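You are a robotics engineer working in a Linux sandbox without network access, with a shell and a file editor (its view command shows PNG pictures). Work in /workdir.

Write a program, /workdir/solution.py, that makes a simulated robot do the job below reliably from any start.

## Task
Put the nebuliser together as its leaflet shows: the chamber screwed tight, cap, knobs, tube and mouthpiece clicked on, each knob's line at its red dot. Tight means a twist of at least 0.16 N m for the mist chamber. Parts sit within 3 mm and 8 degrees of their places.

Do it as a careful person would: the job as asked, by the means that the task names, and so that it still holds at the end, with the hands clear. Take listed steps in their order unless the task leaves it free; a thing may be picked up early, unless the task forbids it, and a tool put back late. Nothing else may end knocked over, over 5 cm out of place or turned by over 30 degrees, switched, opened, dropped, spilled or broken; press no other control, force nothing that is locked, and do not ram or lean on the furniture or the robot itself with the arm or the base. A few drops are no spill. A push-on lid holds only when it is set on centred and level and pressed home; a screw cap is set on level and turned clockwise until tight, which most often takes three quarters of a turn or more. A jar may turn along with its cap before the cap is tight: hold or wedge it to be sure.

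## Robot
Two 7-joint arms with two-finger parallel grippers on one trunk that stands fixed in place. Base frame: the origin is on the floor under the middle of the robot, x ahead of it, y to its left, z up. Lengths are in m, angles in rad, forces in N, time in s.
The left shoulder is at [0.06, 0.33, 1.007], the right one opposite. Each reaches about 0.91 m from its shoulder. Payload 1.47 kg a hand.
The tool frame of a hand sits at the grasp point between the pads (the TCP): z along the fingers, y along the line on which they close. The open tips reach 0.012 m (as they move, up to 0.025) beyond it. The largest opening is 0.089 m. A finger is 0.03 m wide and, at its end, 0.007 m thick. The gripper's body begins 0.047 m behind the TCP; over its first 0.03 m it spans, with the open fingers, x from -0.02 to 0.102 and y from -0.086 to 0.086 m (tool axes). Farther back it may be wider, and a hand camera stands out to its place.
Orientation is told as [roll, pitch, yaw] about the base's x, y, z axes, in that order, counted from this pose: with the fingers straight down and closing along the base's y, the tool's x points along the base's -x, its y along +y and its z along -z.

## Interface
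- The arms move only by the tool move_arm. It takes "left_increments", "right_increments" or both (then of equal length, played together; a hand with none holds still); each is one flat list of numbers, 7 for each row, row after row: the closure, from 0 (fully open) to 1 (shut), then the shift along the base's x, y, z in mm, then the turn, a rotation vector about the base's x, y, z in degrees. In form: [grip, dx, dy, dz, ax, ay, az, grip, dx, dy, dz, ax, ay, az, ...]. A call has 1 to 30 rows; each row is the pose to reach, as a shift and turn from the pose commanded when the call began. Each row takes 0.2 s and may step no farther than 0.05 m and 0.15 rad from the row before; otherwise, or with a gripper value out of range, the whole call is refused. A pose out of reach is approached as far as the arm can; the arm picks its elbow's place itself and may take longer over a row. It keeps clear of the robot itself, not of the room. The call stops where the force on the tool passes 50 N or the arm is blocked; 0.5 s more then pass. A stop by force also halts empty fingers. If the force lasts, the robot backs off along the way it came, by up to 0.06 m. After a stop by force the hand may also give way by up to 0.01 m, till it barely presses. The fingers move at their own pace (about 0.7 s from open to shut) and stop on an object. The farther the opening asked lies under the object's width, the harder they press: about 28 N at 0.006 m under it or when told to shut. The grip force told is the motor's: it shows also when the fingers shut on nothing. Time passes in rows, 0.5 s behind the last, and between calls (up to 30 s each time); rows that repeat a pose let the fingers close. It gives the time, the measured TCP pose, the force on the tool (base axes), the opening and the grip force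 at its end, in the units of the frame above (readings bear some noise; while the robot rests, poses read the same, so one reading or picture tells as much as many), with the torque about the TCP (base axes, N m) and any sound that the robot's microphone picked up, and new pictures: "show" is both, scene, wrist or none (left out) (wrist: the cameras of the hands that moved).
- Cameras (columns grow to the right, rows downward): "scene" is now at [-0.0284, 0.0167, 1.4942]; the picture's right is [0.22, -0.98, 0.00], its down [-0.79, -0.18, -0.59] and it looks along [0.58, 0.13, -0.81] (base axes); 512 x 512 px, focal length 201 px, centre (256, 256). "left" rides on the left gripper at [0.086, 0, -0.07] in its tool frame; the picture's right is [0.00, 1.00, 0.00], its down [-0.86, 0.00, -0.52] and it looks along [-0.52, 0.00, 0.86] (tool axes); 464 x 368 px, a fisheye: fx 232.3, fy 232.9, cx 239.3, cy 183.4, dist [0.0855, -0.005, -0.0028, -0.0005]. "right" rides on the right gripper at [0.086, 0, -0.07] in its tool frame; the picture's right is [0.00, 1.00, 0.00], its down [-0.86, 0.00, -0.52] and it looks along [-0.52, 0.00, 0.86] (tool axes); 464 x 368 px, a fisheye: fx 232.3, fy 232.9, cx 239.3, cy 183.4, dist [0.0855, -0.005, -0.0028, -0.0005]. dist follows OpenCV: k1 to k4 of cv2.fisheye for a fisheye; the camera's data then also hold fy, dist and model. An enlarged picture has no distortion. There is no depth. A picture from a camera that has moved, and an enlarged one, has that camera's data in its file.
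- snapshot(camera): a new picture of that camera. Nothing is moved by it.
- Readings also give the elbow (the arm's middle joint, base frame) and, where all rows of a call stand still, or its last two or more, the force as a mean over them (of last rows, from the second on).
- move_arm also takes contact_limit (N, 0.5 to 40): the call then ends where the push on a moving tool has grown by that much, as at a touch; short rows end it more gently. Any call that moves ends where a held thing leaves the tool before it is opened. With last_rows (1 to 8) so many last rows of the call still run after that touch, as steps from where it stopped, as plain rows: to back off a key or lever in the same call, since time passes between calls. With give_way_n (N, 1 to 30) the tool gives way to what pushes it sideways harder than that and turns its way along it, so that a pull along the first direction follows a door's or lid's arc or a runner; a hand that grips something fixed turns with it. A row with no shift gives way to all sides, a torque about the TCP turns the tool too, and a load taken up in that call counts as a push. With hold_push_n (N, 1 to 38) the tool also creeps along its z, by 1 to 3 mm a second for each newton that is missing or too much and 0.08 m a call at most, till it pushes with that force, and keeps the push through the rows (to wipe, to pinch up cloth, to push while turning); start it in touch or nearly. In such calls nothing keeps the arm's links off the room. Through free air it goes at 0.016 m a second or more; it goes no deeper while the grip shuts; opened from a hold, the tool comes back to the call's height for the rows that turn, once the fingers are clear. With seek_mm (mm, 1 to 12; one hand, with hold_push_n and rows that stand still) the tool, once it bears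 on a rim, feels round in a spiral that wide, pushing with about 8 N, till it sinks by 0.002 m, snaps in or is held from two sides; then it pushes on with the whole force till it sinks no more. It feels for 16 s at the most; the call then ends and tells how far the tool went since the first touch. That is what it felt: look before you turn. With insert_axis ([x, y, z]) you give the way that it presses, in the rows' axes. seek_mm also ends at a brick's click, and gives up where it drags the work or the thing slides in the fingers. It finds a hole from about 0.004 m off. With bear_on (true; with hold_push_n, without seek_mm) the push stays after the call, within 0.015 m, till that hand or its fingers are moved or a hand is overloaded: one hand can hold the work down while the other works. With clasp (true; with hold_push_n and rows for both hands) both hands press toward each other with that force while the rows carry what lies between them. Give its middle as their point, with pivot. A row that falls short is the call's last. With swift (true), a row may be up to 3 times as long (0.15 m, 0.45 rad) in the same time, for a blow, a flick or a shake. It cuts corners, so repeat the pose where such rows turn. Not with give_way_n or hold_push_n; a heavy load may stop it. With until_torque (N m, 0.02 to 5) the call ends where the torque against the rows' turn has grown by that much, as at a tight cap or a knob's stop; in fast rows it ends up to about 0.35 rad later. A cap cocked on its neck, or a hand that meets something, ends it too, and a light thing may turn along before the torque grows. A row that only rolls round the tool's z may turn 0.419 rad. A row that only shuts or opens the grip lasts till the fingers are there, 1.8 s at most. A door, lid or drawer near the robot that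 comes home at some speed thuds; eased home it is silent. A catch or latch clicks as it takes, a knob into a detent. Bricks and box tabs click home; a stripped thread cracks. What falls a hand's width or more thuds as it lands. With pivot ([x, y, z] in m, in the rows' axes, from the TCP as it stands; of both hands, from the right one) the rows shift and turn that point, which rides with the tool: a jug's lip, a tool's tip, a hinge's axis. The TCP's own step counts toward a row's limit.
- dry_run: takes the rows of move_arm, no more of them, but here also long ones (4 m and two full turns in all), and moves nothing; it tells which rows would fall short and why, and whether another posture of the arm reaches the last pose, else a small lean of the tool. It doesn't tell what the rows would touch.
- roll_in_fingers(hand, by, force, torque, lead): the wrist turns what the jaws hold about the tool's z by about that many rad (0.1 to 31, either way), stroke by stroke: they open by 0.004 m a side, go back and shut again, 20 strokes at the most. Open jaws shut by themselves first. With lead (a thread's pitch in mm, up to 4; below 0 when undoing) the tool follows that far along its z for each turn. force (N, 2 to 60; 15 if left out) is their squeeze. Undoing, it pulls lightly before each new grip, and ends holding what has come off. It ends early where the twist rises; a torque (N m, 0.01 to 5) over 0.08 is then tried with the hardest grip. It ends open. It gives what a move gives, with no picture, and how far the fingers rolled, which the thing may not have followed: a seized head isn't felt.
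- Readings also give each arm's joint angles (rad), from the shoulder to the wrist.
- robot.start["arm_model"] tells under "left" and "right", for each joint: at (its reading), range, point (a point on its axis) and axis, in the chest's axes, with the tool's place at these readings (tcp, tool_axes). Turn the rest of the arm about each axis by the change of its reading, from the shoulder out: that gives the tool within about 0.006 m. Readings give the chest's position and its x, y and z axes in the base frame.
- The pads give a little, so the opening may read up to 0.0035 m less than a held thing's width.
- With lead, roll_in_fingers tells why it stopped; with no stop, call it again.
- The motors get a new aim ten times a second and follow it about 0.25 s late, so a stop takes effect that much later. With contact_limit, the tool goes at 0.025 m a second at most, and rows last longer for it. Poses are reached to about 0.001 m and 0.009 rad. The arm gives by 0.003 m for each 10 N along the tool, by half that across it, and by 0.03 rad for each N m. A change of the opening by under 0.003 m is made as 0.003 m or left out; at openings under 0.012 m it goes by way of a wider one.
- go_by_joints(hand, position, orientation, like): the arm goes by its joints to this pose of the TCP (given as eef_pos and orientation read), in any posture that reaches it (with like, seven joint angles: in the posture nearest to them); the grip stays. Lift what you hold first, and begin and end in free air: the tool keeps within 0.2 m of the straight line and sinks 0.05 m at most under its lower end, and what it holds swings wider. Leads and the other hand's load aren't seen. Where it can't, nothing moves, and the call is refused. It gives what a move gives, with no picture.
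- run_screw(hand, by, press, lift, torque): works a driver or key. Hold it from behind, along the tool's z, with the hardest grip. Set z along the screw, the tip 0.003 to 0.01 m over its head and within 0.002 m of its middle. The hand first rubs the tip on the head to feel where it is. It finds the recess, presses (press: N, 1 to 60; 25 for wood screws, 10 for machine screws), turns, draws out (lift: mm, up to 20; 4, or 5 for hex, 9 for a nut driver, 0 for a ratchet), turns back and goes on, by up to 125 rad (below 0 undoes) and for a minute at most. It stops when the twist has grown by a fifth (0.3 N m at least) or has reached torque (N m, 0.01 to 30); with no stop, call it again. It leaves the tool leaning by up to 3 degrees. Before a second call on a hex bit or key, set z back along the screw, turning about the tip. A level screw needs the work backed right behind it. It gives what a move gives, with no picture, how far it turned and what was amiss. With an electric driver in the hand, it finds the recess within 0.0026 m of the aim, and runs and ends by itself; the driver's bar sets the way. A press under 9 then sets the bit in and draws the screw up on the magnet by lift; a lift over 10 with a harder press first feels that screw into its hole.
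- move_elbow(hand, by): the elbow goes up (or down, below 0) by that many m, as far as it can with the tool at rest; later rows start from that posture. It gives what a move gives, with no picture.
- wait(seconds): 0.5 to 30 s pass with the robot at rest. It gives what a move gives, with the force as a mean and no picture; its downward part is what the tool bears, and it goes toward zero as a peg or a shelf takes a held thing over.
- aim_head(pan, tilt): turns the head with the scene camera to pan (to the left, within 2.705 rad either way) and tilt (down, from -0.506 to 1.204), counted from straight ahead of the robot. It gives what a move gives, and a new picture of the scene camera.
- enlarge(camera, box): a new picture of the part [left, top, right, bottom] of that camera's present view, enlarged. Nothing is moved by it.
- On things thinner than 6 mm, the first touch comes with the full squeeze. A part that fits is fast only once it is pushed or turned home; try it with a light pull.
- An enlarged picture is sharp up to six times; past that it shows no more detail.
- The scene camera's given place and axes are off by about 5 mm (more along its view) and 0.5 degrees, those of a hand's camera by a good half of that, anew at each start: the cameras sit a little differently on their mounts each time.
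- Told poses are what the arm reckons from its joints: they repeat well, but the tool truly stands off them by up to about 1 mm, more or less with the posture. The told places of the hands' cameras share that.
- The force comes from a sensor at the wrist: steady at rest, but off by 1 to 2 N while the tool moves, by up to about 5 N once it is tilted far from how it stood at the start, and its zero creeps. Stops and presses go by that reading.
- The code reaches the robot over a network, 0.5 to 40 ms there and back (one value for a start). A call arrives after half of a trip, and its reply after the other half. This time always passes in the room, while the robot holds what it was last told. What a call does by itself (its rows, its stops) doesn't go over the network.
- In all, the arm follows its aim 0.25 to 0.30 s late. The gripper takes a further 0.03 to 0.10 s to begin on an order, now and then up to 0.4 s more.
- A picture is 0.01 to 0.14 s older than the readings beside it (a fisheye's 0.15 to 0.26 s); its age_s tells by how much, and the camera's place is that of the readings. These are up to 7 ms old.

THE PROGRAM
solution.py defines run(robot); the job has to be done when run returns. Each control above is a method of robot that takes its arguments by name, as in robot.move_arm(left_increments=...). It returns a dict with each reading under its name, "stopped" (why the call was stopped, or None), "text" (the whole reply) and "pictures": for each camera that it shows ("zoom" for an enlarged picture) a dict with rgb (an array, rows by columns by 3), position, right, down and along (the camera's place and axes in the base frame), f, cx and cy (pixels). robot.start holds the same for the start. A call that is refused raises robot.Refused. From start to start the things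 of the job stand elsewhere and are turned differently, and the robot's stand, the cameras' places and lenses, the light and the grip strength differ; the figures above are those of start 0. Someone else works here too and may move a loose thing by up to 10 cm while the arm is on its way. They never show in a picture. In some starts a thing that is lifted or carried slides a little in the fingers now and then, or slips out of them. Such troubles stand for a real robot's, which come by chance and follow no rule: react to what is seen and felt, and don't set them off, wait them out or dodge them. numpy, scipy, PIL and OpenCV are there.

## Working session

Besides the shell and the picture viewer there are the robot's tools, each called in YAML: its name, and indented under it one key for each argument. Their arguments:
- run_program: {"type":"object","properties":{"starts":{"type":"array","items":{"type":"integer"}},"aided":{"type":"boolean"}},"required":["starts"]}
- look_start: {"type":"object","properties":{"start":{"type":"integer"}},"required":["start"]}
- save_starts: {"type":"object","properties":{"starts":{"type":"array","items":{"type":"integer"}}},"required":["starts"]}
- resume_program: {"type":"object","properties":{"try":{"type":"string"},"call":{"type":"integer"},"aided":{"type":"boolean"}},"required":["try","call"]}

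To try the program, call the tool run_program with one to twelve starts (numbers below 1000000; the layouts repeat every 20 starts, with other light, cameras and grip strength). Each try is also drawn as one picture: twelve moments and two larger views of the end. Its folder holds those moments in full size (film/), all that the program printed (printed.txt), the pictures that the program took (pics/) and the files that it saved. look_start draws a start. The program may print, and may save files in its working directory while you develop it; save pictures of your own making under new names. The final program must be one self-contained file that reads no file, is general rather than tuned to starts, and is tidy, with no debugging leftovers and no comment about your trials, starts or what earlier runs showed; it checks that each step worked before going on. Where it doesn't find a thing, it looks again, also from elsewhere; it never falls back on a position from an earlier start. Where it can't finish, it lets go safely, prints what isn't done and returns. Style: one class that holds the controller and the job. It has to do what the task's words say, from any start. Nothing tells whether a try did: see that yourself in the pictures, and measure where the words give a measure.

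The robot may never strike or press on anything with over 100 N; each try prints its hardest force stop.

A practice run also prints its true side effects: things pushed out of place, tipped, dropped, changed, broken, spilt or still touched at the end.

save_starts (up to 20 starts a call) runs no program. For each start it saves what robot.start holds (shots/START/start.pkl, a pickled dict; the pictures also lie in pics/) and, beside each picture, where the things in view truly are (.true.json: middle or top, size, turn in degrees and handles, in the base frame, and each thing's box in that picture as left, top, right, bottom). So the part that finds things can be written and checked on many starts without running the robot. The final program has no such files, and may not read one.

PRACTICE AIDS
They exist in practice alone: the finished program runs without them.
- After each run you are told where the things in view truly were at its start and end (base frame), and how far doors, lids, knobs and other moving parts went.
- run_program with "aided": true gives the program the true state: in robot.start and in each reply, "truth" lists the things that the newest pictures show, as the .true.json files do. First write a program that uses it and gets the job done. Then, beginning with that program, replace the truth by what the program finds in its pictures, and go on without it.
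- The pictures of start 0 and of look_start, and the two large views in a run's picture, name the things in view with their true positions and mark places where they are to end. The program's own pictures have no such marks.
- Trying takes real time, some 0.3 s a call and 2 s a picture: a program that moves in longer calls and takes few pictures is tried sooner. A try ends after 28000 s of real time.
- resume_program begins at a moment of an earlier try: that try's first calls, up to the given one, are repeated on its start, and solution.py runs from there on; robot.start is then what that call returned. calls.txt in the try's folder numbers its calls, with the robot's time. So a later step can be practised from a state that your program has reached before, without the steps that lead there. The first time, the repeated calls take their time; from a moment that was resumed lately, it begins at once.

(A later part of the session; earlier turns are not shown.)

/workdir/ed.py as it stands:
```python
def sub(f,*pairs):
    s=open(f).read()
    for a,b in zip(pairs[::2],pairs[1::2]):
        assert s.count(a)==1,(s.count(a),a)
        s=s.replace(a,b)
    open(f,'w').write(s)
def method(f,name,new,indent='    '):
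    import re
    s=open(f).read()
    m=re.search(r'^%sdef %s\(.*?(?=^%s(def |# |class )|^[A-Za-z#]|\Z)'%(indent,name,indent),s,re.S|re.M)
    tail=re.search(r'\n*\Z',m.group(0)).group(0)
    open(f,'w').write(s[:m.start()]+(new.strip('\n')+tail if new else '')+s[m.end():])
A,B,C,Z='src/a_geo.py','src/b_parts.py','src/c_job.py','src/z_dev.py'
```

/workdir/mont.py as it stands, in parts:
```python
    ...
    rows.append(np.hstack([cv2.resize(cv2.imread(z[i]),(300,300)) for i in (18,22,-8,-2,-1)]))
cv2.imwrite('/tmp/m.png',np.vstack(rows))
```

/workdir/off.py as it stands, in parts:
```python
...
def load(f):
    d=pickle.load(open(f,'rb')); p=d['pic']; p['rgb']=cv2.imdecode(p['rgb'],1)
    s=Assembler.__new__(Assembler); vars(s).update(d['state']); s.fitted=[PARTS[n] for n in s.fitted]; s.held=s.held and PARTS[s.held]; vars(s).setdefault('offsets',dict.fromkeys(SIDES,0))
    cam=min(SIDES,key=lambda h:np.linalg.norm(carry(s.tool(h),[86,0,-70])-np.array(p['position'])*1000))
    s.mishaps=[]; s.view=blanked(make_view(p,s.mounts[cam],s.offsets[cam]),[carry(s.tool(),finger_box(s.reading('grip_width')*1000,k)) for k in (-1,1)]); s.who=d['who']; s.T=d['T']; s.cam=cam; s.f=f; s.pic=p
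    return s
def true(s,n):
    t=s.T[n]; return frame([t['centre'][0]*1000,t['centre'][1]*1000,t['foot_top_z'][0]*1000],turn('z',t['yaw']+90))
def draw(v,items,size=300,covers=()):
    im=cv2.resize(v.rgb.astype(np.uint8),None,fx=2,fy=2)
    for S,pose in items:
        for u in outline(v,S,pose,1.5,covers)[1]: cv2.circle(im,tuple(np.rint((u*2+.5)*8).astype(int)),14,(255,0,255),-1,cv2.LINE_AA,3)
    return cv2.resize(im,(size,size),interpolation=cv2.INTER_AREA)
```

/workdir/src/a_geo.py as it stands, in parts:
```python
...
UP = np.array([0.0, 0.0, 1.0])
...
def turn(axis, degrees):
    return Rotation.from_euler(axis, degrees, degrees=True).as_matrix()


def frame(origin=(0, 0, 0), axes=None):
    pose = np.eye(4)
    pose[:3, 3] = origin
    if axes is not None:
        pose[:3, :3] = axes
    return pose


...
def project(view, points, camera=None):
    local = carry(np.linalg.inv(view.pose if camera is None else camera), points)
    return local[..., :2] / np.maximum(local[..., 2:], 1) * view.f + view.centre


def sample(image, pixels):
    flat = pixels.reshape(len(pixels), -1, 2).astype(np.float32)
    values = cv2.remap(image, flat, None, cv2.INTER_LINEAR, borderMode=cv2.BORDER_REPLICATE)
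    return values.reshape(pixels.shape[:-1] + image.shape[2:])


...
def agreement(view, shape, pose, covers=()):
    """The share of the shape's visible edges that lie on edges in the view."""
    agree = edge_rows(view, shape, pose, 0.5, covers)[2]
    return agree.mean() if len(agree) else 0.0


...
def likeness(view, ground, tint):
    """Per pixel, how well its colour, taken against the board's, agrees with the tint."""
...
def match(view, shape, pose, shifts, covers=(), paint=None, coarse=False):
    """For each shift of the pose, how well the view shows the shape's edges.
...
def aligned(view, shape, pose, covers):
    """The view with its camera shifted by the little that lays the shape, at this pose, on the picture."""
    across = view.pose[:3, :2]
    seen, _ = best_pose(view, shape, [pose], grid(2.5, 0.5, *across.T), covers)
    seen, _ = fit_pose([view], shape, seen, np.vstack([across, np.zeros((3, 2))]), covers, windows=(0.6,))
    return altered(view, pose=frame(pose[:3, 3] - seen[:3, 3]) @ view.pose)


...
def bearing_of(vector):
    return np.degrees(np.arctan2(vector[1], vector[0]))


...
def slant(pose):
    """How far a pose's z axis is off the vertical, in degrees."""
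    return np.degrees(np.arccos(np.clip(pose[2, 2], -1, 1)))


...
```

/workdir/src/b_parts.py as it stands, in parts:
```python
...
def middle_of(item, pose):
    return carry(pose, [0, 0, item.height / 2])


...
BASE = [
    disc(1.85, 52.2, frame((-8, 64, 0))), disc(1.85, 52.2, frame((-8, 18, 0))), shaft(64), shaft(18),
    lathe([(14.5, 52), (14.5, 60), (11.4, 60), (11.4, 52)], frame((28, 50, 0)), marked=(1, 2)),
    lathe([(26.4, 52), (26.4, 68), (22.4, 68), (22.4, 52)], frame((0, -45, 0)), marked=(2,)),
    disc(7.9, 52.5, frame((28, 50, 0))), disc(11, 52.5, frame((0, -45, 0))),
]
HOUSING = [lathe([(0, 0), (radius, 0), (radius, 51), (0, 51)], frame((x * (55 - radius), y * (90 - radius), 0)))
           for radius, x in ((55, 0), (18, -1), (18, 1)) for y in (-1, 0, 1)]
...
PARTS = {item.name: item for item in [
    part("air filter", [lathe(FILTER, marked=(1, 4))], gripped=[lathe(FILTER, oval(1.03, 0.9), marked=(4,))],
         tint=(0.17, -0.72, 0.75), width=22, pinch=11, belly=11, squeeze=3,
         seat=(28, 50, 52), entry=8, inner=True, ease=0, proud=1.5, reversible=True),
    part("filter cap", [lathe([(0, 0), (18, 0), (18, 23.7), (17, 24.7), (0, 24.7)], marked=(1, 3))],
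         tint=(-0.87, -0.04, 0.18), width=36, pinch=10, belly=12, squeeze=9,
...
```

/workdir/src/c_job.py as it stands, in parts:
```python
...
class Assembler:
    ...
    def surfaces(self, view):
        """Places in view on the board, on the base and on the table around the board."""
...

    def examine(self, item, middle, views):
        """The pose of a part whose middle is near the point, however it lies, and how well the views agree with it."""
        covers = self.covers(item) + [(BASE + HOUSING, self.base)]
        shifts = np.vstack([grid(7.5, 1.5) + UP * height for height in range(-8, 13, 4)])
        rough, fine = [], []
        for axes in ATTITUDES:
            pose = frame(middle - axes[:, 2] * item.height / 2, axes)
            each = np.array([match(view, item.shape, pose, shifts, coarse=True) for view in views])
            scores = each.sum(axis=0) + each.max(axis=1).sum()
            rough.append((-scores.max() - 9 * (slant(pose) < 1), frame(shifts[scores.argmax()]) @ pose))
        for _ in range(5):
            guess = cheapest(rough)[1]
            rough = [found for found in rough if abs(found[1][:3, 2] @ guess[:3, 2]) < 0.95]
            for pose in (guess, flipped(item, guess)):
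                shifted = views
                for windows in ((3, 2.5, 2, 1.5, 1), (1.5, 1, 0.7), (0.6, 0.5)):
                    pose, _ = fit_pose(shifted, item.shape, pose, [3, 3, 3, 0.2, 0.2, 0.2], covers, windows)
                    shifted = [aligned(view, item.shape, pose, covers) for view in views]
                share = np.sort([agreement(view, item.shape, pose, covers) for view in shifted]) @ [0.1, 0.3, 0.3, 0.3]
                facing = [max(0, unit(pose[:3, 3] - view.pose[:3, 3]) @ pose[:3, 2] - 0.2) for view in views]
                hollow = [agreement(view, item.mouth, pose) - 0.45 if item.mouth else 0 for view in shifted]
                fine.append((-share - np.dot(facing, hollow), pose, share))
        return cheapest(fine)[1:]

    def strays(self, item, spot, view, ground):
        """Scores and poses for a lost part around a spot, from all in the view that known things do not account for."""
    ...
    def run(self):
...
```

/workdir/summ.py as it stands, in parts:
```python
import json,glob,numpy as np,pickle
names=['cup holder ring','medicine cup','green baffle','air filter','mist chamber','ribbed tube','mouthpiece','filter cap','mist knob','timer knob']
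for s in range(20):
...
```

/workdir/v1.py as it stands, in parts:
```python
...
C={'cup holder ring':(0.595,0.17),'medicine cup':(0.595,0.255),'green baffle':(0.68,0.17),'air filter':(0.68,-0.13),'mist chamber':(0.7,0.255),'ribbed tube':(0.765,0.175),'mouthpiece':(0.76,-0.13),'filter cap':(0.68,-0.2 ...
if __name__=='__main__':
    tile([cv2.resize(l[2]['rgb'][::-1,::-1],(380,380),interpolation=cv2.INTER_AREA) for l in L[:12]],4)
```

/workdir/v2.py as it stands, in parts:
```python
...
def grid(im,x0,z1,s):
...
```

```bash
cd /workdir && grep -n "examine\|TROUBLE\|=====\|survey" runs/037_start43/log.txt | sed -n 20,80p; cat > t1.py <<'E'
from off import *
s=load('runs/037_start43/v0607.pkl'); item=PARTS['ribbed tube']
print(s.who,s.left_at)
view=s.view
ground=np.median(sample(view.rgb, project(view, s.surfaces(view)[0][::20])), axis=0)
t=time.time()
st=sorted(s.strays(item,s.left_at,view,ground),key=lambda x:-x[0])
print(time.time()-t)
for sc,p in st[:15]: print('%.2f'%sc,middle_of(item,p),slant(p),bearing_of(p[:3,2]))
paint=likeness(view,ground,item.tint)
a=draw(view,[(item.shape,p) for _,p in st[:6]],900)
b=cv2.resize((paint*255).astype(np.uint8),(900,900))[...,None].repeat(3,2)
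cv2.imwrite('/tmp/m.png',np.hstack([a,b])[:,:,::-1])
E
python3 t1.py
```

```text
407:   survey {'mouthpiece': [775.0, -123.0, 0], 'mist chamber': [693.0, 259.0, 0], 'cup holder ring': [592.0, 170.0, 0], 'green baffle': [677.0, 174.0, 0], 'ribbed tube': [763.0, 185.0, 0], 'medicine cup': [588.0, 254.0, 0]}
412:   examine 290 mist knob [666.44  87.53 812.29] sl 0 dir 133 share 0.78 [0.667, 0.088, 0.812] 0
419:===== timer knob after call 297
422:   survey {'mouthpiece': [774.0, -120.0, 0], 'timer knob': [616.0, -198.0, 0]}
464:!!!!! TROUBLE forced rejection of timer knob
470:===== timer knob after call 328
475:   examine 336 timer knob [668.92  41.25 813.42] sl 0 dir -153 share 0.78 [0.669, 0.042, 0.813] 0
494:===== cup holder ring after call 355
496:   survey {'green baffle': [678.0, 174.0, 0], 'mist chamber': [693.0, 260.0, 0], 'cup holder ring': [593.0, 169.0, 0], 'medicine cup': [588.0, 254.0, 0], 'ribbed tube': [764.0, 184.0, 0]}
539:===== medicine cup after call 381
541:   survey {'green baffle': [679.0, 174.0, 0], 'medicine cup': [589.0, 254.0, 0], 'mist chamber': [694.0, 260.0, 0], 'ribbed tube': [764.0, 183.0, 0]}
584:===== green baffle after call 407
586:   survey {'green baffle': [677.0, 174.0, 0], 'mist chamber': [693.0, 260.0, 0], 'ribbed tube': [763.0, 184.0, 0]}
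655:===== mist chamber after call 446
657:   survey {'mist chamber': [694.0, 260.0, 0], 'ribbed tube': [764.0, 183.0, 0]}
874:===== ribbed tube after call 586
876:   survey {'ribbed tube': [763.0, 183.0, 0]}
896:!!!!! TROUBLE the ribbed tube slipped out of the fingers
902:===== ribbed tube after call 605
908:   examine 615 ribbed tube [736.27 155.58 774.93] sl 179 dir -157 share 0.29 [0.738, 0.176, 0.763] 91
913:   examine 623 ribbed tube [739.83 175.64 766.67] sl 98 dir 87 share 0.37 [0.738, 0.176, 0.763] 91
932:   examine 655 ribbed tube [741.12 183.08 782.25] sl 140 dir 89 share 0.24 [0.738, 0.176, 0.763] 91
937:   examine 663 ribbed tube [741.4  206.66 794.59] sl 175 dir -104 share 0.16 [0.738, 0.176, 0.763] 91
942:   examine 671 ribbed tube [739.91 176.09 763.19] sl 90 dir 87 share 0.41 [0.738, 0.176, 0.763] 91
947:   examine 679 ribbed tube [742.34 164.49 782.01] sl 140 dir -113 share 0.26 [0.738, 0.176, 0.763] 91
952:   examine 687 ribbed tube [718.46 112.39 824.7 ] sl 137 dir -22 share 0.24 [0.738, 0.176, 0.763] 91
957:   examine 695 ribbed tube [640.91 406.73 760.47] sl 90 dir -94 share 0.44 [0.738, 0.176, 0.763] 91
962:   examine 703 ribbed tube [735.84 116.63 848.04] sl 176 dir 129 share 0.21 [0.738, 0.176, 0.763] 91
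967:   examine 711 ribbed tube [635.53 401.18 770.07] sl 159 dir 6 share 0.35 [0.738, 0.176, 0.763] 91
972:   examine 719 ribbed tube [644.39 397.09 766.75] sl 103 dir 88 share 0.28 [0.738, 0.176, 0.763] 91
977:   examine 727 ribbed tube [620.8  406.99 774.15] sl 0 dir -132 share 0.23 [0.738, 0.176, 0.763] 91
995:!!!!! TROUBLE the fingers did not get hold of the ribbed tube
1000:===== ribbed tube after call 748
1008:   examine 762 ribbed tube [738.84 174.51 776.96] sl 177 dir -170 share 0.31 [0.738, 0.176, 0.763] 91
1017:   examine 778 ribbed tube [736.21 145.52 782.8 ] sl 159 dir 80 share 0.27 [0.738, 0.176, 0.763] 91
1028:   examine 796 ribbed tube [744.76 190.24 782.61] sl 159 dir 115 share 0.27 [0.738, 0.176, 0.763] 91
1033:   examine 804 ribbed tube [742.07 206.22 795.77] sl 176 dir -86 share 0.18 [0.738, 0.176, 0.763] 91
1038:   examine 812 ribbed tube [762.89 173.48 775.52] sl 161 dir 88 share 0.20 [0.738, 0.176, 0.763] 91
1043:   examine 820 ribbed tube [743.48 158.48 783.21] sl 159 dir -160 share 0.24 [0.738, 0.176, 0.763] 91
1048:   examine 828 ribbed tube [734.99 114.72 846.26] sl 177 dir 136 share 0.22 [0.738, 0.176, 0.763] 91
1053:   examine 836 ribbed tube [629.38 409.4  758.36] sl 94 dir -102 share 0.34 [0.738, 0.176, 0.763] 91
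1058:   examine 844 ribbed tube [728.57 113.88 842.86] sl 158 dir 80 share 0.21 [0.738, 0.176, 0.763] 91
1063:   examine 852 ribbed tube [629.73 401.92 775.94] sl 160 dir 0 share 0.35 [0.738, 0.176, 0.763] 91
1068:   examine 860 ribbed tube [635.7  398.24 765.13] sl 1 dir 65 share 0.25 [0.738, 0.176, 0.763] 91
1073:   examine 868 ribbed tube [632.89 365.31 776.93] sl 119 dir -155 share 0.12 [0.738, 0.176, 0.763] 91
1074:!!!!! TROUBLE the ribbed tube is not to be seen
search/suspects/overlook/look [[ -0.94  -0.34   0.   715.73]
 [  0.34  -0.94  -0.    98.63]
 [  0.     0.     1.   875.04]
 [  0.     0.     0.     1.  ]]
2.270768165588379
0.34 [735.05 147.68 782.8 ] 159.99999999999997 80.0
0.34 [737.81 170.57 777.34] 59.999999999999986 85.71428571428571
0.15 [746.69 184.54 779.55] 140.0 112.5
0.06 [746.83 149.98 779.55] 140.0 22.499999999999996
```

View /tmp/m.png

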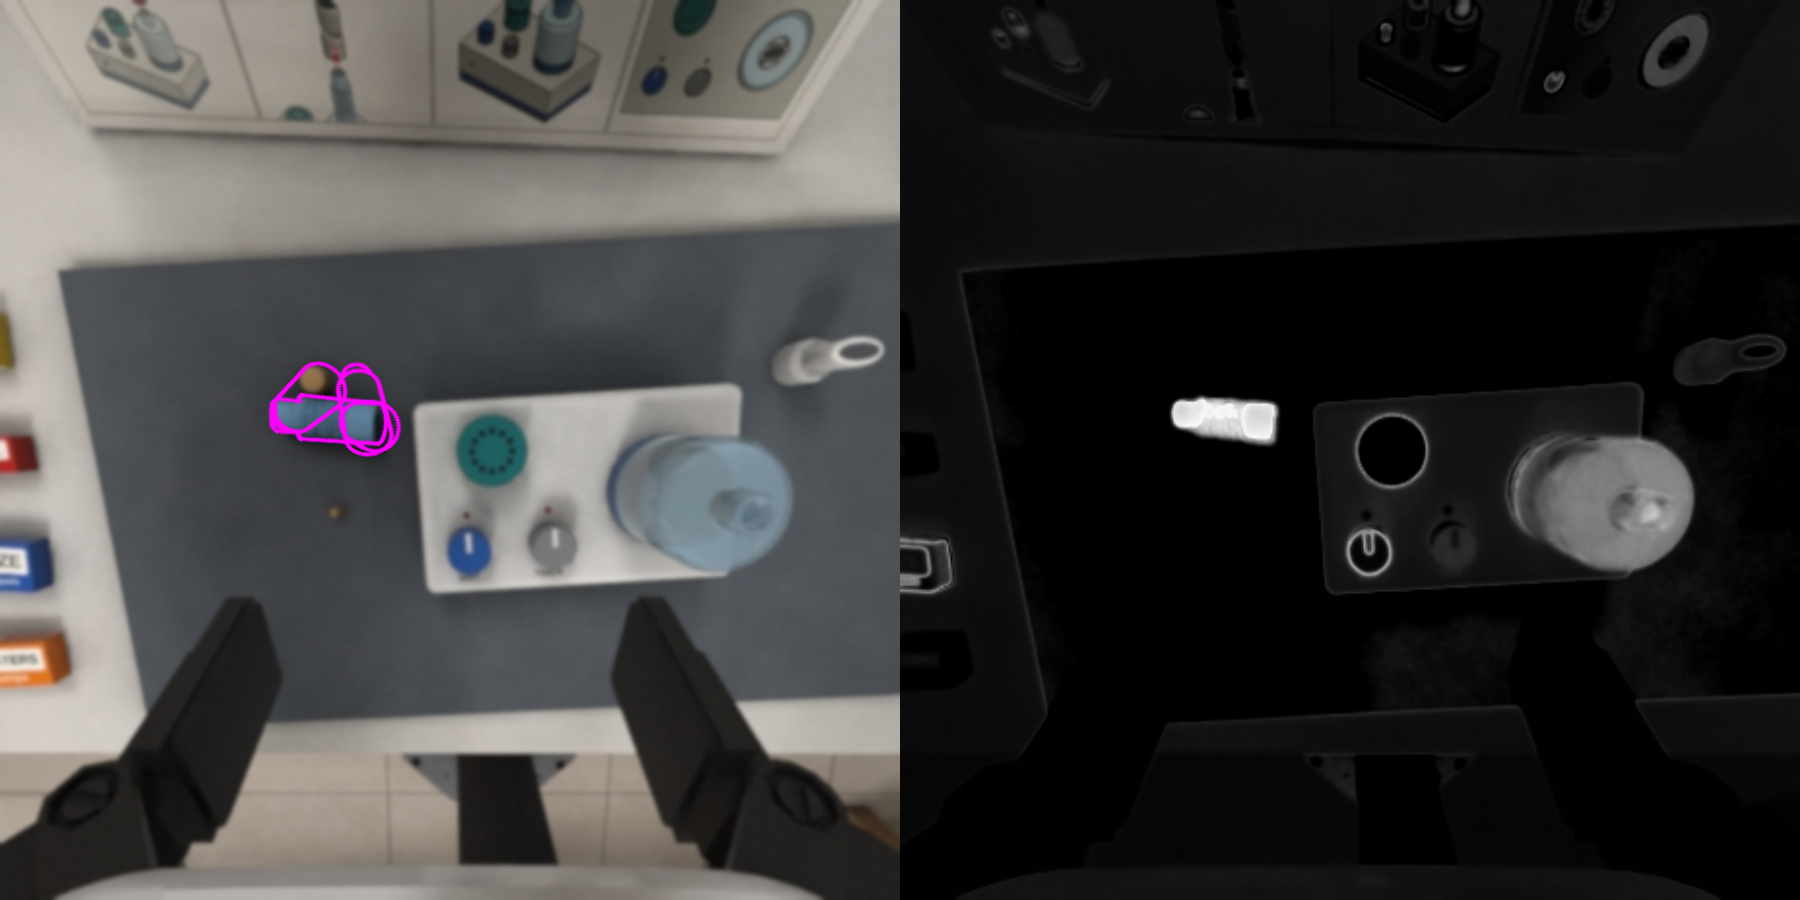

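```bash
cd /workdir && cat > t2.py <<'E'
from off import *
item=PARTS['ribbed tube']
ss=[load('runs/037_start43/v%04d.pkl'%n) for n in (665,667,669,671)]
s=ss[-1]; views=[x.view for x in ss]
mid=middle_of(item,s.loose[item.name])
t=time.time(); pose,share=s.examine(item,mid,views); print(time.time()-t,share,middle_of(item,pose),slant(pose))
covers = s.covers(item) + [(BASE + HOUSING, s.base)]
al=[aligned(v,item.shape,pose,covers) for v in views]
print([agreement(v,item.shape,pose,covers) for v in al])
top=np.hstack([cv2.resize(x.pic['rgb'],(450,450),interpolation=cv2.INTER_CUBIC) for x in ss])
bot=np.hstack([draw(v,[(item.shape,pose)],450,covers) for v in al])
cv2.imwrite('/tmp/m.png',np.vstack([top,bot])[:,:,::-1])
E
python3 t2.py
```

```text
24.54976201057434 0.4102678418159485 [739.91 176.09 763.19] 89.7368704013584
[np.float32(0.46468475), np.float32(0.35593697), np.float32(0.43501723), np.float32(0.33576155)]
```

View /tmp/m.png

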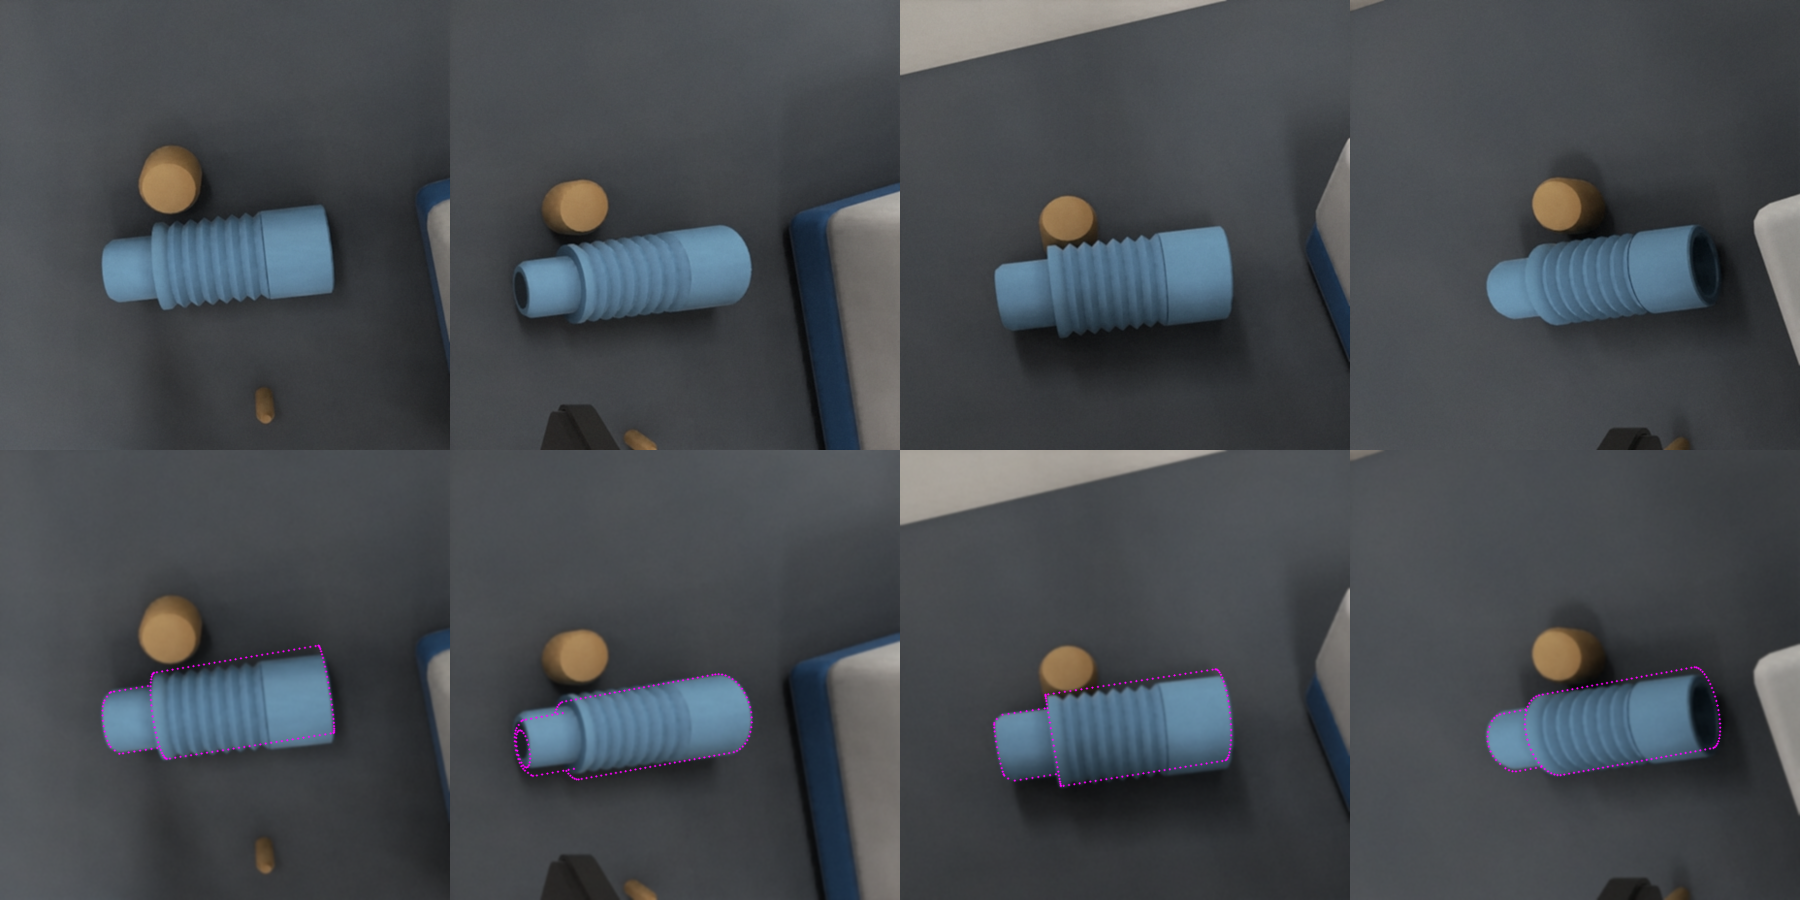

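```bash
cd /workdir && for d in runs/*; do n=$(grep -c "   examine" $d/log.txt 2>/dev/null); v=$(ls $d | grep -c '^v'); if [ -n "$n" ] && [ "$n" -gt 0 ]; then echo -n "$d:$n:$v  "; fi; done; df -h /workdir | tail -1; ls *.py
```

```text
runs/024_start20:5:78  runs/024_start21:6:44  runs/024_start23:16:200  runs/024_start31:12:201  runs/025_start20:2:69  runs/025_start21:8:181  runs/025_start22:6:195  runs/025_start24:19:234  runs/027_start40:14:234  runs/027_start41:12:213  runs/027_start43:10:199  runs/027_start46:22:254  runs/037_start43:29:250  runs/037_start7494:5:142  /dev/vda        252G  3.8G   78G   5% /
build.py
e1.py
e10.py
e11.py
e12.py
e13.py
e14.py
e15.py
e16.py
e17.py
e18.py
e19.py
e2.py
e3.py
e4.py
e5.py
e6.py
e7.py
e8.py
e9.py
ed.py
ev.py
f1.py
f2.py
final_028.py
final_037.py
g1.py
held.py
k1.py
lg.py
lib0.py
mont.py
mont2.py
off.py
pc.py
probe.py
r1.py
r2.py
rounds.py
s1.py
sm.py
solution.py
summ.py
t1.py
t2.py
t3.py
t4.py
t5.py
t6.py
t7.py
t8.py
tm.py
v1.py
v2.py
x1.py
x2.py
x3.py
x4.py
y1.py
y2.py
y3.py
y4.py
y5.py
```

```bash
cd /workdir && cat > ds.py <<'E'
from off import *
import re,os
def cases():
    out=[]
    for d in sorted(glob.glob('runs/*')):
        if not os.path.exists(d+'/log.txt'): continue
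        vs=sorted(int(f[-8:-4]) for f in glob.glob(d+'/v*.pkl'))
        for l in open(d+'/log.txt'):
            m=re.match(r'   examine (\d+) (.*?) \[(.*?)\] sl (\d+) dir (-?\d+) share ([\d.]+) (.*) (\S+)$',l)
            if not m: continue
            n=int(m[1]); ns=[v for v in vs if v<=n][-4:]
            c=eval(m[7]); 
            out.append(SimpleNamespace(d=d,n=n,ns=ns,before=[v for v in vs if v<ns[0]],item=PARTS[m[2]],seen=np.array(m[3].split(),float),sl=int(m[4]),dir=int(m[5]),share=float(m[6]),true=None if c is None else np.array(c)*1000,tilt=eval(m[8])))
    return out
def opened(c):
    ss=[load('%s/v%04d.pkl'%(c.d,n)) for n in c.ns]
    s=ss[-1]; return s,[x.view for x in ss],middle_of(c.item,s.loose[c.item.name])
if __name__=='__main__':
    for i,c in enumerate(cases()):
        try: s,views,mid=opened(c)
        except Exception as e: print(i,c.d,c.n,'ERR',repr(e)); continue
        print(i,c.d[5:],c.n,c.item.name,'guess off',None if c.true is None else np.round(mid-c.true),'err',None if c.true is None else round(np.linalg.norm(c.seen-c.true)),'sl',c.sl,c.tilt,c.share)
E
python3 ds.py
```

```text
0 024_start20 86 filter cap guess off [-1. -0. -1.] err 1 sl 0 0 0.8
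1 024_start20 149 mist knob guess off [-2. -1. -1.] err 2 sl 89 90 0.77
2 024_start20 175 mist knob guess off [-1. -0. -0.] err 2 sl 90 89 0.81
3 024_start20 270 timer knob guess off [-154.   93.  -11.] err 182 sl 63 90 0.22
4 024_start20 276 timer knob guess off [-154.   30.  -11.] err 166 sl 61 90 0.24
5 024_start21 56 air filter guess off [-1. -0. -0.] err 1 sl 91 90 0.79
6 024_start21 75 air filter guess off [-1. -0. -0.] err 1 sl 91 90 0.78
7 024_start21 94 air filter guess off [-1. -0. -0.] err 1 sl 90 90 0.77
8 024_start21 113 air filter guess off [-1.  1.  1.] err 0 sl 93 90 0.66
9 024_start21 132 air filter guess off [-1. -0. -0.] err 1 sl 91 90 0.79
10 024_start21 151 air filter guess off [-1. -0. -0.] err 1 sl 91 90 0.79
11 024_start23 56 air filter guess off [-0. -1.  1.] err 1 sl 1 0 0.76
12 024_start23 111 filter cap guess off [1. 1. 8.] err 0 sl 180 180 0.91
13 024_start23 136 filter cap guess off [-1.  1. -0.] err 0 sl 90 90 0.86
14 024_start23 278 timer knob guess off [61. 10. 52.] err 76 sl 29 88 0.14
15 024_start23 284 timer knob guess off [-5. -0.  1.] err 1 sl 89 88 0.77
16 024_start23 297 timer knob guess off [61. 10. 52.] err 77 sl 31 88 0.16
17 024_start23 303 timer knob guess off [20. -5. 53.] err 59 sl 85 88 0.25
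18 024_start23 313 timer knob guess off [ 21. -18.  54.] err 57 sl 91 88 0.22
19 024_start23 319 timer knob guess off [-6. -1.  1.] err 1 sl 89 88 0.8
20 024_start23 332 timer knob guess off [60. 10. 52.] err 74 sl 20 88 0.18
21 024_start23 338 timer knob guess off [20. -5. 53.] err 59 sl 85 88 0.26
22 024_start23 348 timer knob guess off [ 21. -18.  54.] err 57 sl 90 88 0.22
23 024_start23 354 timer knob guess off [-6. -0.  1.] err 2 sl 93 88 0.58
24 024_start23 382 timer knob guess off [-1. -0.  4.] err 1 sl 1 0 0.67
25 024_start23 465 cup holder ring guess off [-3. -0.  0.] err 2 sl 0 0 0.94
26 024_start23 735 mouthpiece guess off [-1.  2.  7.] err 1 sl 99 99 0.94
27 024_start31 56 air filter guess off [ 0.  0. -0.] err 1 sl 90 90 0.98
28 024_start31 82 air filter guess off [-1.  0.  1.] err 1 sl 90 90 0.99
29 024_start31 153 filter cap guess off [ 1. -2.  5.] err 1 sl 180 180 0.94
30 024_start31 172 filter cap guess off [-0.  2.  6.] err 1 sl 180 180 0.95
31 024_start31 199 filter cap guess off [ 0.  0. -0.] err 1 sl 90 90 0.87
32 024_start31 328 timer knob guess off [-2.  1.  3.] err 1 sl 180 180 0.92
33 024_start31 357 timer knob guess off [-1.  1. -0.] err 0 sl 86 90 0.63
34 024_start31 535 green baffle guess off [ 238. -512.  750.] err 939 sl 139 78 0.14
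35 024_start31 572 green baffle guess off [ 238. -512.  750.] err 940 sl 140 78 0.13
36 024_start31 609 green baffle guess off [ 238. -512.  750.] err 939 sl 160 78 0.13
37 024_start31 646 green baffle guess off [ 238. -512.  750.] err 940 sl 140 78 0.14
38 024_start31 683 green baffle guess off [ 238. -512.  750.] err 939 sl 140 78 0.14
39 025_start20 83 filter cap guess off [-1.  0. -2.] err 2 sl 90 90 0.9
40 025_start20 115 filter cap guess off [-1. -2. -2.] err 1 sl 90 90 0.85
41 025_start21 56 air filter guess off [0. 1. 0.] err 2 sl 0 0 0.73
42 025_start21 115 filter cap guess off [2. 1. 5.] err 1 sl 180 180 0.88
43 025_start21 139 filter cap guess off [ 0.  1. -0.] err 4 sl 178 180 0.48
44 025_start21 199 filter cap guess off [-1. -0. -1.] err 1 sl 90 90 0.81
45 025_start21 325 timer knob guess off [-1. -0.  3.] err 1 sl 1 0 0.82
46 025_start21 392 cup holder ring guess off [-0.  0. -0.] err 1 sl 0 0 0.94
47 025_start21 447 medicine cup guess off [-1. -0.  0.] err 2 sl 174 180 0.58
48 025_start21 477 medicine cup guess off [ 0.  1. -1.] err 1 sl 75 75 0.9
49 025_start22 56 air filter guess off [1. 0. 1.] err 1 sl 90 90 0.96
50 025_start22 81 air filter guess off [ 0. -1.  0.] err 1 sl 90 90 0.97
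51 025_start22 111 air filter guess off [1. 1. 1.] err 1 sl 90 90 0.95
52 025_start22 230 mist knob guess off [-1.  1.  4.] err 2 sl 1 0 0.66
53 025_start22 296 timer knob guess off [-1. -0.  4.] err 1 sl 180 180 0.88
54 025_start22 327 timer knob guess off [-2.  1.  4.] err 1 sl 0 0 0.65
55 025_start24 57 air filter guess off [-1. -2.  2.] err 3 sl 90 90 0.84
56 025_start24 87 air filter guess off [-1.  2.  1.] err 1 sl 92 90 0.86
57 025_start24 123 air filter guess off [-1.  1. -0.] err 0 sl 91 90 0.93
58 025_start24 212 filter cap guess off [ 0.  2. -0.] err 1 sl 90 90 0.78
59 025_start24 236 filter cap guess off [ 0.  2. -0.] err 1 sl 90 90 0.74
60 025_start24 262 filter cap guess off [ 0.  2. -0.] err 1 sl 90 90 0.82
61 025_start24 286 filter cap guess off [ 0.  1. -0.] err 1 sl 90 90 0.77
62 025_start24 310 filter cap guess off [ 0.  1. -0.] err 1 sl 90 90 0.75
63 025_start24 336 filter cap guess off [ 0.  2. -0.] err 1 sl 90 90 0.77
64 025_start24 368 filter cap guess off [-0. -0. -0.] err 1 sl 90 90 0.87
65 025_start24 455 mist knob guess off [-2.  0.  3.] err 1 sl 180 180 0.86
66 025_start24 485 mist knob guess off [ 0. -0. -0.] err 1 sl 90 90 0.71
67 025_start24 656 medicine cup guess off [-0.  1.  6.] err 1 sl 75 75 0.95
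68 025_start24 898 mist chamber guess off [ 6. -2. -0.] err 1 sl 0 0 0.77
69 025_start24 924 mist chamber guess off [ 6. -2. -0.] err 0 sl 0 0 0.82
70 025_start24 949 mist chamber guess off [ 7. -1. -0.] err 1 sl 0 0 0.74
71 025_start24 977 mist chamber guess off [-2.  3.  0.] err 1 sl 0 0 0.83
72 025_start24 1012 mist chamber guess off [-1. -1.  8.] err 0 sl 0 0 0.79
73 025_start24 1039 mist chamber guess off [0. 2. 8.] err 1 sl 0 0 0.81
74 027_start40 170 timer knob guess off [-3. -2.  1.] err 1 sl 90 90 0.81
75 027_start40 204 timer knob guess off [-4. -1.  1.] err 1 sl 90 90 0.74
76 027_start40 240 timer knob guess off [-2. -1.  3.] err 1 sl 0 0 0.88
77 027_start40 339 medicine cup guess off [-1. -0. -0.] err 5 sl 180 180 0.69
78 027_start40 365 medicine cup guess off [-1. -0. -0.] err 3 sl 179 180 0.87
79 027_start40 393 medicine cup guess off [-1. -0. -0.] err 3 sl 179 180 0.92
80 027_start40 427 medicine cup guess off [-1. -1. -1.] err 2 sl 76 75 0.87
81 027_start40 459 medicine cup guess off [ 2. -5. 11.] err 1 sl 0 0 0.89
82 027_start40 539 mist chamber guess off [-0. -1. -1.] err 1 sl 90 90 0.93
83 027_start40 571 mist chamber guess off [-1.  0. -1.] err 1 sl 0 0 0.88
84 027_start40 741 ribbed tube guess off [-52.  15. -46.] err 70 sl 138 79 0.24
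85 027_start40 769 ribbed tube guess off [19. -5.  8.] err 13 sl 100 79 0.55
86 027_start40 802 ribbed tube guess off [ 2. -2. -0.] err 1 sl 91 91 0.79
87 027_start40 834 ribbed tube guess off [-2.  0. -1.] err 1 sl 0 0 0.98
88 027_start41 167 timer knob guess off [-1.  2.  4.] err 2 sl 180 180 0.88
89 027_start41 193 timer knob guess off [-2.  1.  4.] err 2 sl 180 180 0.88
90 027_start41 220 timer knob guess off [-1.  1.  1.] err 2 sl 180 180 0.87
91 027_start41 254 timer knob guess off [-2.  2.  4.] err 1 sl 180 180 0.89
92 027_start41 288 timer knob guess off [-1.  2.  1.] err 1 sl 90 90 0.7
93 027_start41 320 timer knob guess off [-3.  2.  4.] err 2 sl 0 0 0.82
94 027_start41 396 cup holder ring guess off [-0.  1.  1.] err 2 sl 0 0 0.98
95 027_start41 472 green baffle guess off [-1.  1.  1.] err 1 sl 77 78 0.71
96 027_start41 505 green baffle guess off [-5.  2.  2.] err 2 sl 0 0 0.7
97 027_start41 735 mouthpiece guess off [2. 1. 7.] err 2 sl 98 99 0.89
98 027_start41 769 mouthpiece guess off [2. 0. 7.] err 2 sl 99 99 0.95
99 027_start41 802 mouthpiece guess off [-2.  2.  1.] err 2 sl 0 0 0.94
100 027_start43 150 mist knob guess off [-0. -0. -2.] err 1 sl 1 0 0.78
101 027_start43 205 mist knob guess off [ 0. -1. -1.] err 1 sl 0 0 0.75
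102 027_start43 241 timer knob guess off [-2.  1.  3.] err 3 sl 0 0 0.8
103 027_start43 364 medicine cup guess off [ 0. -1. -0.] err 1 sl 76 75 0.89
104 027_start43 396 medicine cup guess off [ 3.  1. 12.] err 1 sl 0 0 0.91
105 027_start43 443 medicine cup guess off [ 0. -1. -0.] err 2 sl 0 0 0.92
106 027_start43 479 green baffle guess off [-4.  3.  1.] err 0 sl 0 0 0.72
107 027_start43 536 mist chamber guess off [ 2. -8.  8.] err 1 sl 90 90 0.89
108 027_start43 569 mist chamber guess off [-2.  1. -0.] err 2 sl 0 0 0.84
109 027_start43 782 ribbed tube guess off [ 1. -1.  0.] err 3 sl 0 0 0.83
110 027_start46 59 air filter guess off [-1. -1. -0.] err 0 sl 90 90 0.95
111 027_start46 84 air filter guess off [-2.  0.  1.] err 1 sl 90 90 0.96
112 027_start46 119 air filter guess off [-0. -1.  0.] err 1 sl 0 180 0.94
113 027_start46 296 cup holder ring guess off [-1.  0.  0.] err 1 sl 0 0 0.96
114 027_start46 539 ribbed tube guess off [-23.   3.  19.] err 22 sl 178 91 0.37
115 027_start46 549 ribbed tube guess off [ 1.  2. 20.] err 7 sl 99 91 0.38
116 027_start46 577 ribbed tube guess off [-20.  24.   7.] err 29 sl 139 91 0.29
117 027_start46 585 ribbed tube guess off [-36.  -6.  21.] err 33 sl 140 91 0.26
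118 027_start46 593 ribbed tube guess off [24. -6. 10.] err 21 sl 178 91 0.27
119 027_start46 601 ribbed tube guess off [-33.  10.  10.] err 28 sl 90 91 0.35
120 027_start46 609 ribbed tube guess off [-135.  266.    5.] err 304 sl 101 91 0.31
121 027_start46 617 ribbed tube guess off [-5. 30. 14.] err 33 sl 139 91 0.2
122 027_start46 625 ribbed tube guess off [-153.  273.    9.] err 321 sl 84 91 0.21
123 027_start46 633 ribbed tube guess off [-42. -23.  72.] err 99 sl 177 91 0.16
124 027_start46 641 ribbed tube guess off [-129.  253.   10.] err 294 sl 100 91 0.28
125 027_start46 649 ribbed tube guess off [-152.  275.   -8.] err 310 sl 1 91 0.19
126 027_start46 683 ribbed tube guess off [ 1. -0.  7.] err 1 sl 91 91 0.86
127 027_start46 716 ribbed tube guess off [-3. -0.  0.] err 2 sl 0 0 0.97
128 027_start46 786 mouthpiece guess off [-0. 18. 16.] err 28 sl 78 99 0.35
129 027_start46 794 mouthpiece guess off [ 40. 205.  58.] err 214 sl 93 99 0.37
130 027_start46 810 mouthpiece guess off [-3.  2.  6.] err 1 sl 99 99 0.95
131 027_start46 842 mouthpiece guess off [-3.  0.  0.] err 1 sl 0 0 0.96
132 037_start43 115 air filter guess off [-3. -1.  3.] err 0 sl 0 0 0.92
133 037_start43 193 filter cap guess off [-0. -1. -2.] err 1 sl 0 0 0.71
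134 037_start43 254 mist knob guess off [ 0. -1. -2.] err 1 sl 0 0 0.77
135 037_start43 290 mist knob guess off [-1. -1. -1.] err 1 sl 0 0 0.78
136 037_start43 336 timer knob guess off [ 0. -0. -2.] err 1 sl 0 0 0.78
137 037_start43 615 ribbed tube guess off [ -3. -28.  20.] err 24 sl 179 91 0.29
138 037_start43 623 ribbed tube guess off [-0. -5. 14.] err 4 sl 98 91 0.37
139 037_start43 655 ribbed tube guess off [11. 15. 20.] err 21 sl 140 91 0.24
140 037_start43 663 ribbed tube guess off [ 1. 35. 20.] err 44 sl 175 91 0.16
141 037_start43 671 ribbed tube guess off [12. -5.  0.] err 2 sl 90 91 0.41
142 037_start43 679 ribbed tube guess off [ 13. -19.  20.] err 23 sl 140 91 0.26
143 037_start43 687 ribbed tube guess off [-13. -59.  72.] err 91 sl 137 91 0.24
144 037_start43 695 ribbed tube guess off [-95. 230.   9.] err 250 sl 90 91 0.44
145 037_start43 703 ribbed tube guess off [  5. -54.  74.] err 104 sl 176 91 0.21
146 037_start43 711 ribbed tube guess off [-110.  218.   11.] err 247 sl 159 91 0.35
147 037_start43 719 ribbed tube guess off [-92. 214.   9.] err 240 sl 103 91 0.28
148 037_start43 727 ribbed tube guess off [-110.  237.    3.] err 259 sl 0 91 0.23
149 037_start43 762 ribbed tube guess off [ 2. -2. 22.] err 14 sl 177 91 0.31
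150 037_start43 778 ribbed tube guess off [ -1. -32.  17.] err 36 sl 159 91 0.27
151 037_start43 796 ribbed tube guess off [13. 15. 20.] err 25 sl 159 91 0.27
152 037_start43 804 ribbed tube guess off [ 1. 34. 20.] err 45 sl 176 91 0.18
153 037_start43 812 ribbed tube guess off [20.  3. 10.] err 28 sl 161 91 0.2
154 037_start43 820 ribbed tube guess off [ 13. -19.  22.] err 27 sl 159 91 0.24
155 037_start43 828 ribbed tube guess off [  4. -57.  72.] err 103 sl 177 91 0.22
156 037_start43 836 ribbed tube guess off [-106.  236.   -1.] err 257 sl 94 91 0.34
157 037_start43 844 ribbed tube guess off [-13. -59.  72.] err 102 sl 158 91 0.21
158 037_start43 852 ribbed tube guess off [-112.  221.    9.] err 251 sl 160 91 0.35
159 037_start43 860 ribbed tube guess off [-95. 216.  11.] err 245 sl 1 91 0.25
160 037_start43 868 ribbed tube guess off [-111.  191.    6.] err 217 sl 119 91 0.12
161 037_start7494 108 filter cap guess off [-0.  1. -2.] err 1 sl 0 0 0.78
162 037_start7494 166 mist knob guess off [-0.  1. -2.] err 1 sl 0 0 0.85
163 037_start7494 227 timer knob guess off [-0.  1. -2.] err 1 sl 0 0 0.85
164 037_start7494 513 ribbed tube guess off [ 0.  1. -3.] err 1 sl 0 0 0.93
165 037_start7494 581 mouthpiece guess off [-0. -0. -6.] err 0 sl 1 1 0.96
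```

```bash
cd /workdir && cat > w1.py <<'E'
import off
from ds import *
import sys
from multiprocessing import Pool
cv2.setNumThreads(1)
def atts(k): return [turn("z", b) @ turn("y", lean) for lean in (0, 20, 40, 60, 77, 90, 100, 120, 140, 160, 180) for b in np.linspace(0, 360, 1 + int(k * np.sin(np.radians(lean))), endpoint=False)]
def wides():
    out=[];seen=set()
    for c in cases():
        if c.true is None or c.true[2]<700: continue
        for n in c.before[::-1]:
            f='%s/v%04d.pkl'%(c.d,n)
            if f in seen: break
            seen.add(f)
            d=pickle.load(open(f,'rb'))
            if 'overlook' not in d['who']: break
            if 'suspects' in d['who'] or 'search' in d['who']: out.append((c,f))
    return out
def one(a):
    c,f=a; s=load(f); view=s.view; item=c.item
    s.loose.pop(item.name,None)
    px=project(view,c.true)
    if (px<20).any() or (px>len(view.rgb)-20).any(): return None
    ground=np.median(sample(view.rgb, project(view, s.surfaces(view)[0][::20])), axis=0)
    res=[]
    for k in (23.5,47.5,71.5):
        off.ATTITUDES=atts(k)
        st=sorted(s.strays(item,frame(c.true),view,ground),key=lambda x:-x[0])
        res.append('%.2f e%3.0f sl%3.0f'%(st[0][0],np.linalg.norm(middle_of(item,st[0][1])-c.true),slant(st[0][1])) if st else 'none')
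    return f[5:],item.name,c.tilt,res
if __name__=='__main__':
    W=[w for w in wides() if w[0].item.height>40]
    with Pool(2) as p:
        for r in p.imap(one,W):
            if r: print(*r,flush=True)
E
OMP_NUM_THREADS=1 OPENBLAS_NUM_THREADS=1 timeout 560 python3 w1.py
```

```text
025_start24/v1002.pkl mist chamber 0 ['0.22 e  8 sl 20', '0.25 e  3 sl160', '0.23 e  8 sl 20']
027_start40/v0531.pkl mist chamber 90 ['0.43 e  1 sl 90', '0.43 e  1 sl 90', '0.47 e  1 sl 90']
027_start40/v0563.pkl mist chamber 0 ['0.50 e  1 sl  0', '0.50 e  1 sl  0', '0.50 e  1 sl  0']
027_start40/v0733.pkl ribbed tube 79 ['0.32 e 71 sl140', '0.40 e 70 sl140', '0.39 e 70 sl140']
027_start40/v0731.pkl ribbed tube 79 ['0.15 e  4 sl 60', '0.15 e  4 sl 60', '0.21 e  4 sl 60']
027_start40/v0729.pkl ribbed tube 79 ['0.21 e 21 sl180', '0.21 e 21 sl180', '0.33 e 57 sl160']
027_start40/v0750.pkl ribbed tube 79 ['0.11 e 99 sl120', '0.12 e 86 sl140', '0.11 e 88 sl140']
027_start40/v0748.pkl ribbed tube 79 ['0.06 e 15 sl 40', '0.11 e 80 sl140', '0.10 e 74 sl 40']
027_start40/v0745.pkl ribbed tube 79 ['-0.07 e 25 sl140', '-0.01 e 23 sl140', '-0.02 e 22 sl140']
027_start40/v0743.pkl ribbed tube 79 ['0.09 e 22 sl160', '0.15 e  5 sl 77', '0.25 e  4 sl 77']
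027_start40/v0794.pkl ribbed tube 91 ['0.26 e  3 sl 90', '0.26 e  1 sl 90', '0.30 e  1 sl 90']
```

```bash
cd /workdir && pkill -f w1.py; cat > w2.py <<'E'
from ds import *
import cProfile,pstats
c=cases()[149]; s,views,mid=opened(c)
cProfile.run('s.examine(c.item,mid,views)','/tmp/p'); pstats.Stats('/tmp/p').sort_stats('cumtime').print_stats(14)
p,sh=s.examine(c.item,c.true,views); print(sh,middle_of(c.item,p),slant(p))
E
OMP_NUM_THREADS=1 OPENBLAS_NUM_THREADS=1 python3 w2.py | cut -c1-150; uptime
```

```text
Sun Jan  3 22:30:26 2027    /tmp/p

         1954490 function calls in 24.238 seconds

   Ordered by: cumulative time
   List reduced from 169 to 14 due to restriction <14>

   ncalls  tottime  percall  cumtime  percall filename:lineno(function)
        1    0.000    0.000   24.238   24.238 {built-in method builtins.exec}
        1    0.000    0.000   24.237   24.237 <string>:1(<module>)
        1    0.024    0.024   24.237   24.237 <string>:978(examine)
     1340    0.212    0.000   16.991    0.013 <string>:167(outline)
      560    0.090    0.000   15.194    0.027 <string>:198(edge_rows)
     8140    8.093    0.001   14.484    0.002 <string>:115(hidden)
      150    0.021    0.000   14.204    0.095 <string>:215(fit_pose)
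      740    0.003    0.000   14.155    0.019 <string>:223(<genexpr>)
      780    1.404    0.002    8.894    0.011 <string>:258(match)
    53560    5.707    0.000    5.717    0.000 <string>:50(carry)
      120    0.005    0.000    5.540    0.046 <string>:290(aligned)
     6820    1.157    0.000    2.304    0.000 <string>:145(project)
      120    0.005    0.000    2.199    0.018 <string>:283(best_pose)
    44869    1.797    0.000    1.797    0.000 {method 'reduce' of 'numpy.ufunc' objects}


0.8310384094715119 [738.48 176.08 763.6 ] 90.53038244897833
 22:30:49 up  2:01,  0 users,  load average: 1.27, 1.61, 1.19
```

```bash
cd /workdir && cp -r src src_037 && python3 - <<'E'
from ed import *
sub(C,'''    def examine(self, item, middle, views):
        """The pose of a part whose middle is near the point, however it lies, and how well the views agree with it."""''',
'''    def examine(self, item, middle, views, reach):
        """The pose of a part with its middle within reach of the point, however it lies, and how well it agrees."""''',
'''np.vstack([grid(7.5, 1.5) + UP * height for height in range(-8, 13, 4)])''',
'''np.vstack([grid(reach, 1.25 + reach / 30) + UP * height for height in np.arange(12, -reach - 1, -4)])''')
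E
cat > w3.py <<'E'
from ds import *
import sys
from multiprocessing import Pool
cv2.setNumThreads(1)
CS=cases()
def one(i):
    c=CS[i]; s,views,mid=opened(c); t=time.time()
    p,sh=s.examine(c.item,mid,views,float(sys.argv[1])); t=time.time()-t
    return i,c.item.name,'off',np.round(mid-c.true),'old',round(np.linalg.norm(c.seen-c.true)),c.share,'new err %.0f sl %.0f/%d share %.2f  %.0fs'%(np.linalg.norm(middle_of(c.item,p)-c.true),slant(p),c.tilt,sh,t)
with Pool(2) as p:
    for r in p.imap(one,map(int,sys.argv[2:])): print(*r,flush=True)
E
OMP_NUM_THREADS=1 OPENBLAS_NUM_THREADS=1 nohup python3 w3.py 24 85 114 115 116 118 128 137 138 139 141 142 149 150 151 153 154 144 146 156 158 129 120 84 43 47 > w3.out 2>&1 &
sleep 570; cat w3.out
```

```text
85 ribbed tube off [19. -5.  8.] old 13 0.55 new err 1 sl 79/79 share 0.79  73s
114 ribbed tube off [-23.   3.  19.] old 22 0.37 new err 1 sl 90/91 share 0.79  75s
115 ribbed tube off [ 1.  2. 20.] old 7 0.38 new err 1 sl 91/91 share 0.81  73s
116 ribbed tube off [-20.  24.   7.] old 29 0.29 new err 1 sl 91/91 share 0.80  75s
118 ribbed tube off [24. -6. 10.] old 21 0.27 new err 1 sl 91/91 share 0.77  76s
128 mouthpiece off [-0. 18. 16.] old 28 0.35 new err 2 sl 99/99 share 0.93  82s
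137 ribbed tube off [ -3. -28.  20.] old 24 0.29 new err 15 sl 95/91 share 0.40  77s
138 ribbed tube off [-0. -5. 14.] old 4 0.37 new err 0 sl 89/91 share 0.75  74s
139 ribbed tube off [11. 15. 20.] old 21 0.24 new err 1 sl 90/91 share 0.81  76s
141 ribbed tube off [12. -5.  0.] old 2 0.41 new err 2 sl 92/91 share 0.62  75s
142 ribbed tube off [ 13. -19.  20.] old 23 0.26 new err 1 sl 90/91 share 0.80  76s
149 ribbed tube off [ 2. -2. 22.] old 14 0.31 new err 1 sl 91/91 share 0.83  75s
150 ribbed tube off [ -1. -32.  17.] old 36 0.27 new err 15 sl 89/91 share 0.56  74s
151 ribbed tube off [13. 15. 20.] old 25 0.27 new err 1 sl 91/91 share 0.82  74s
```

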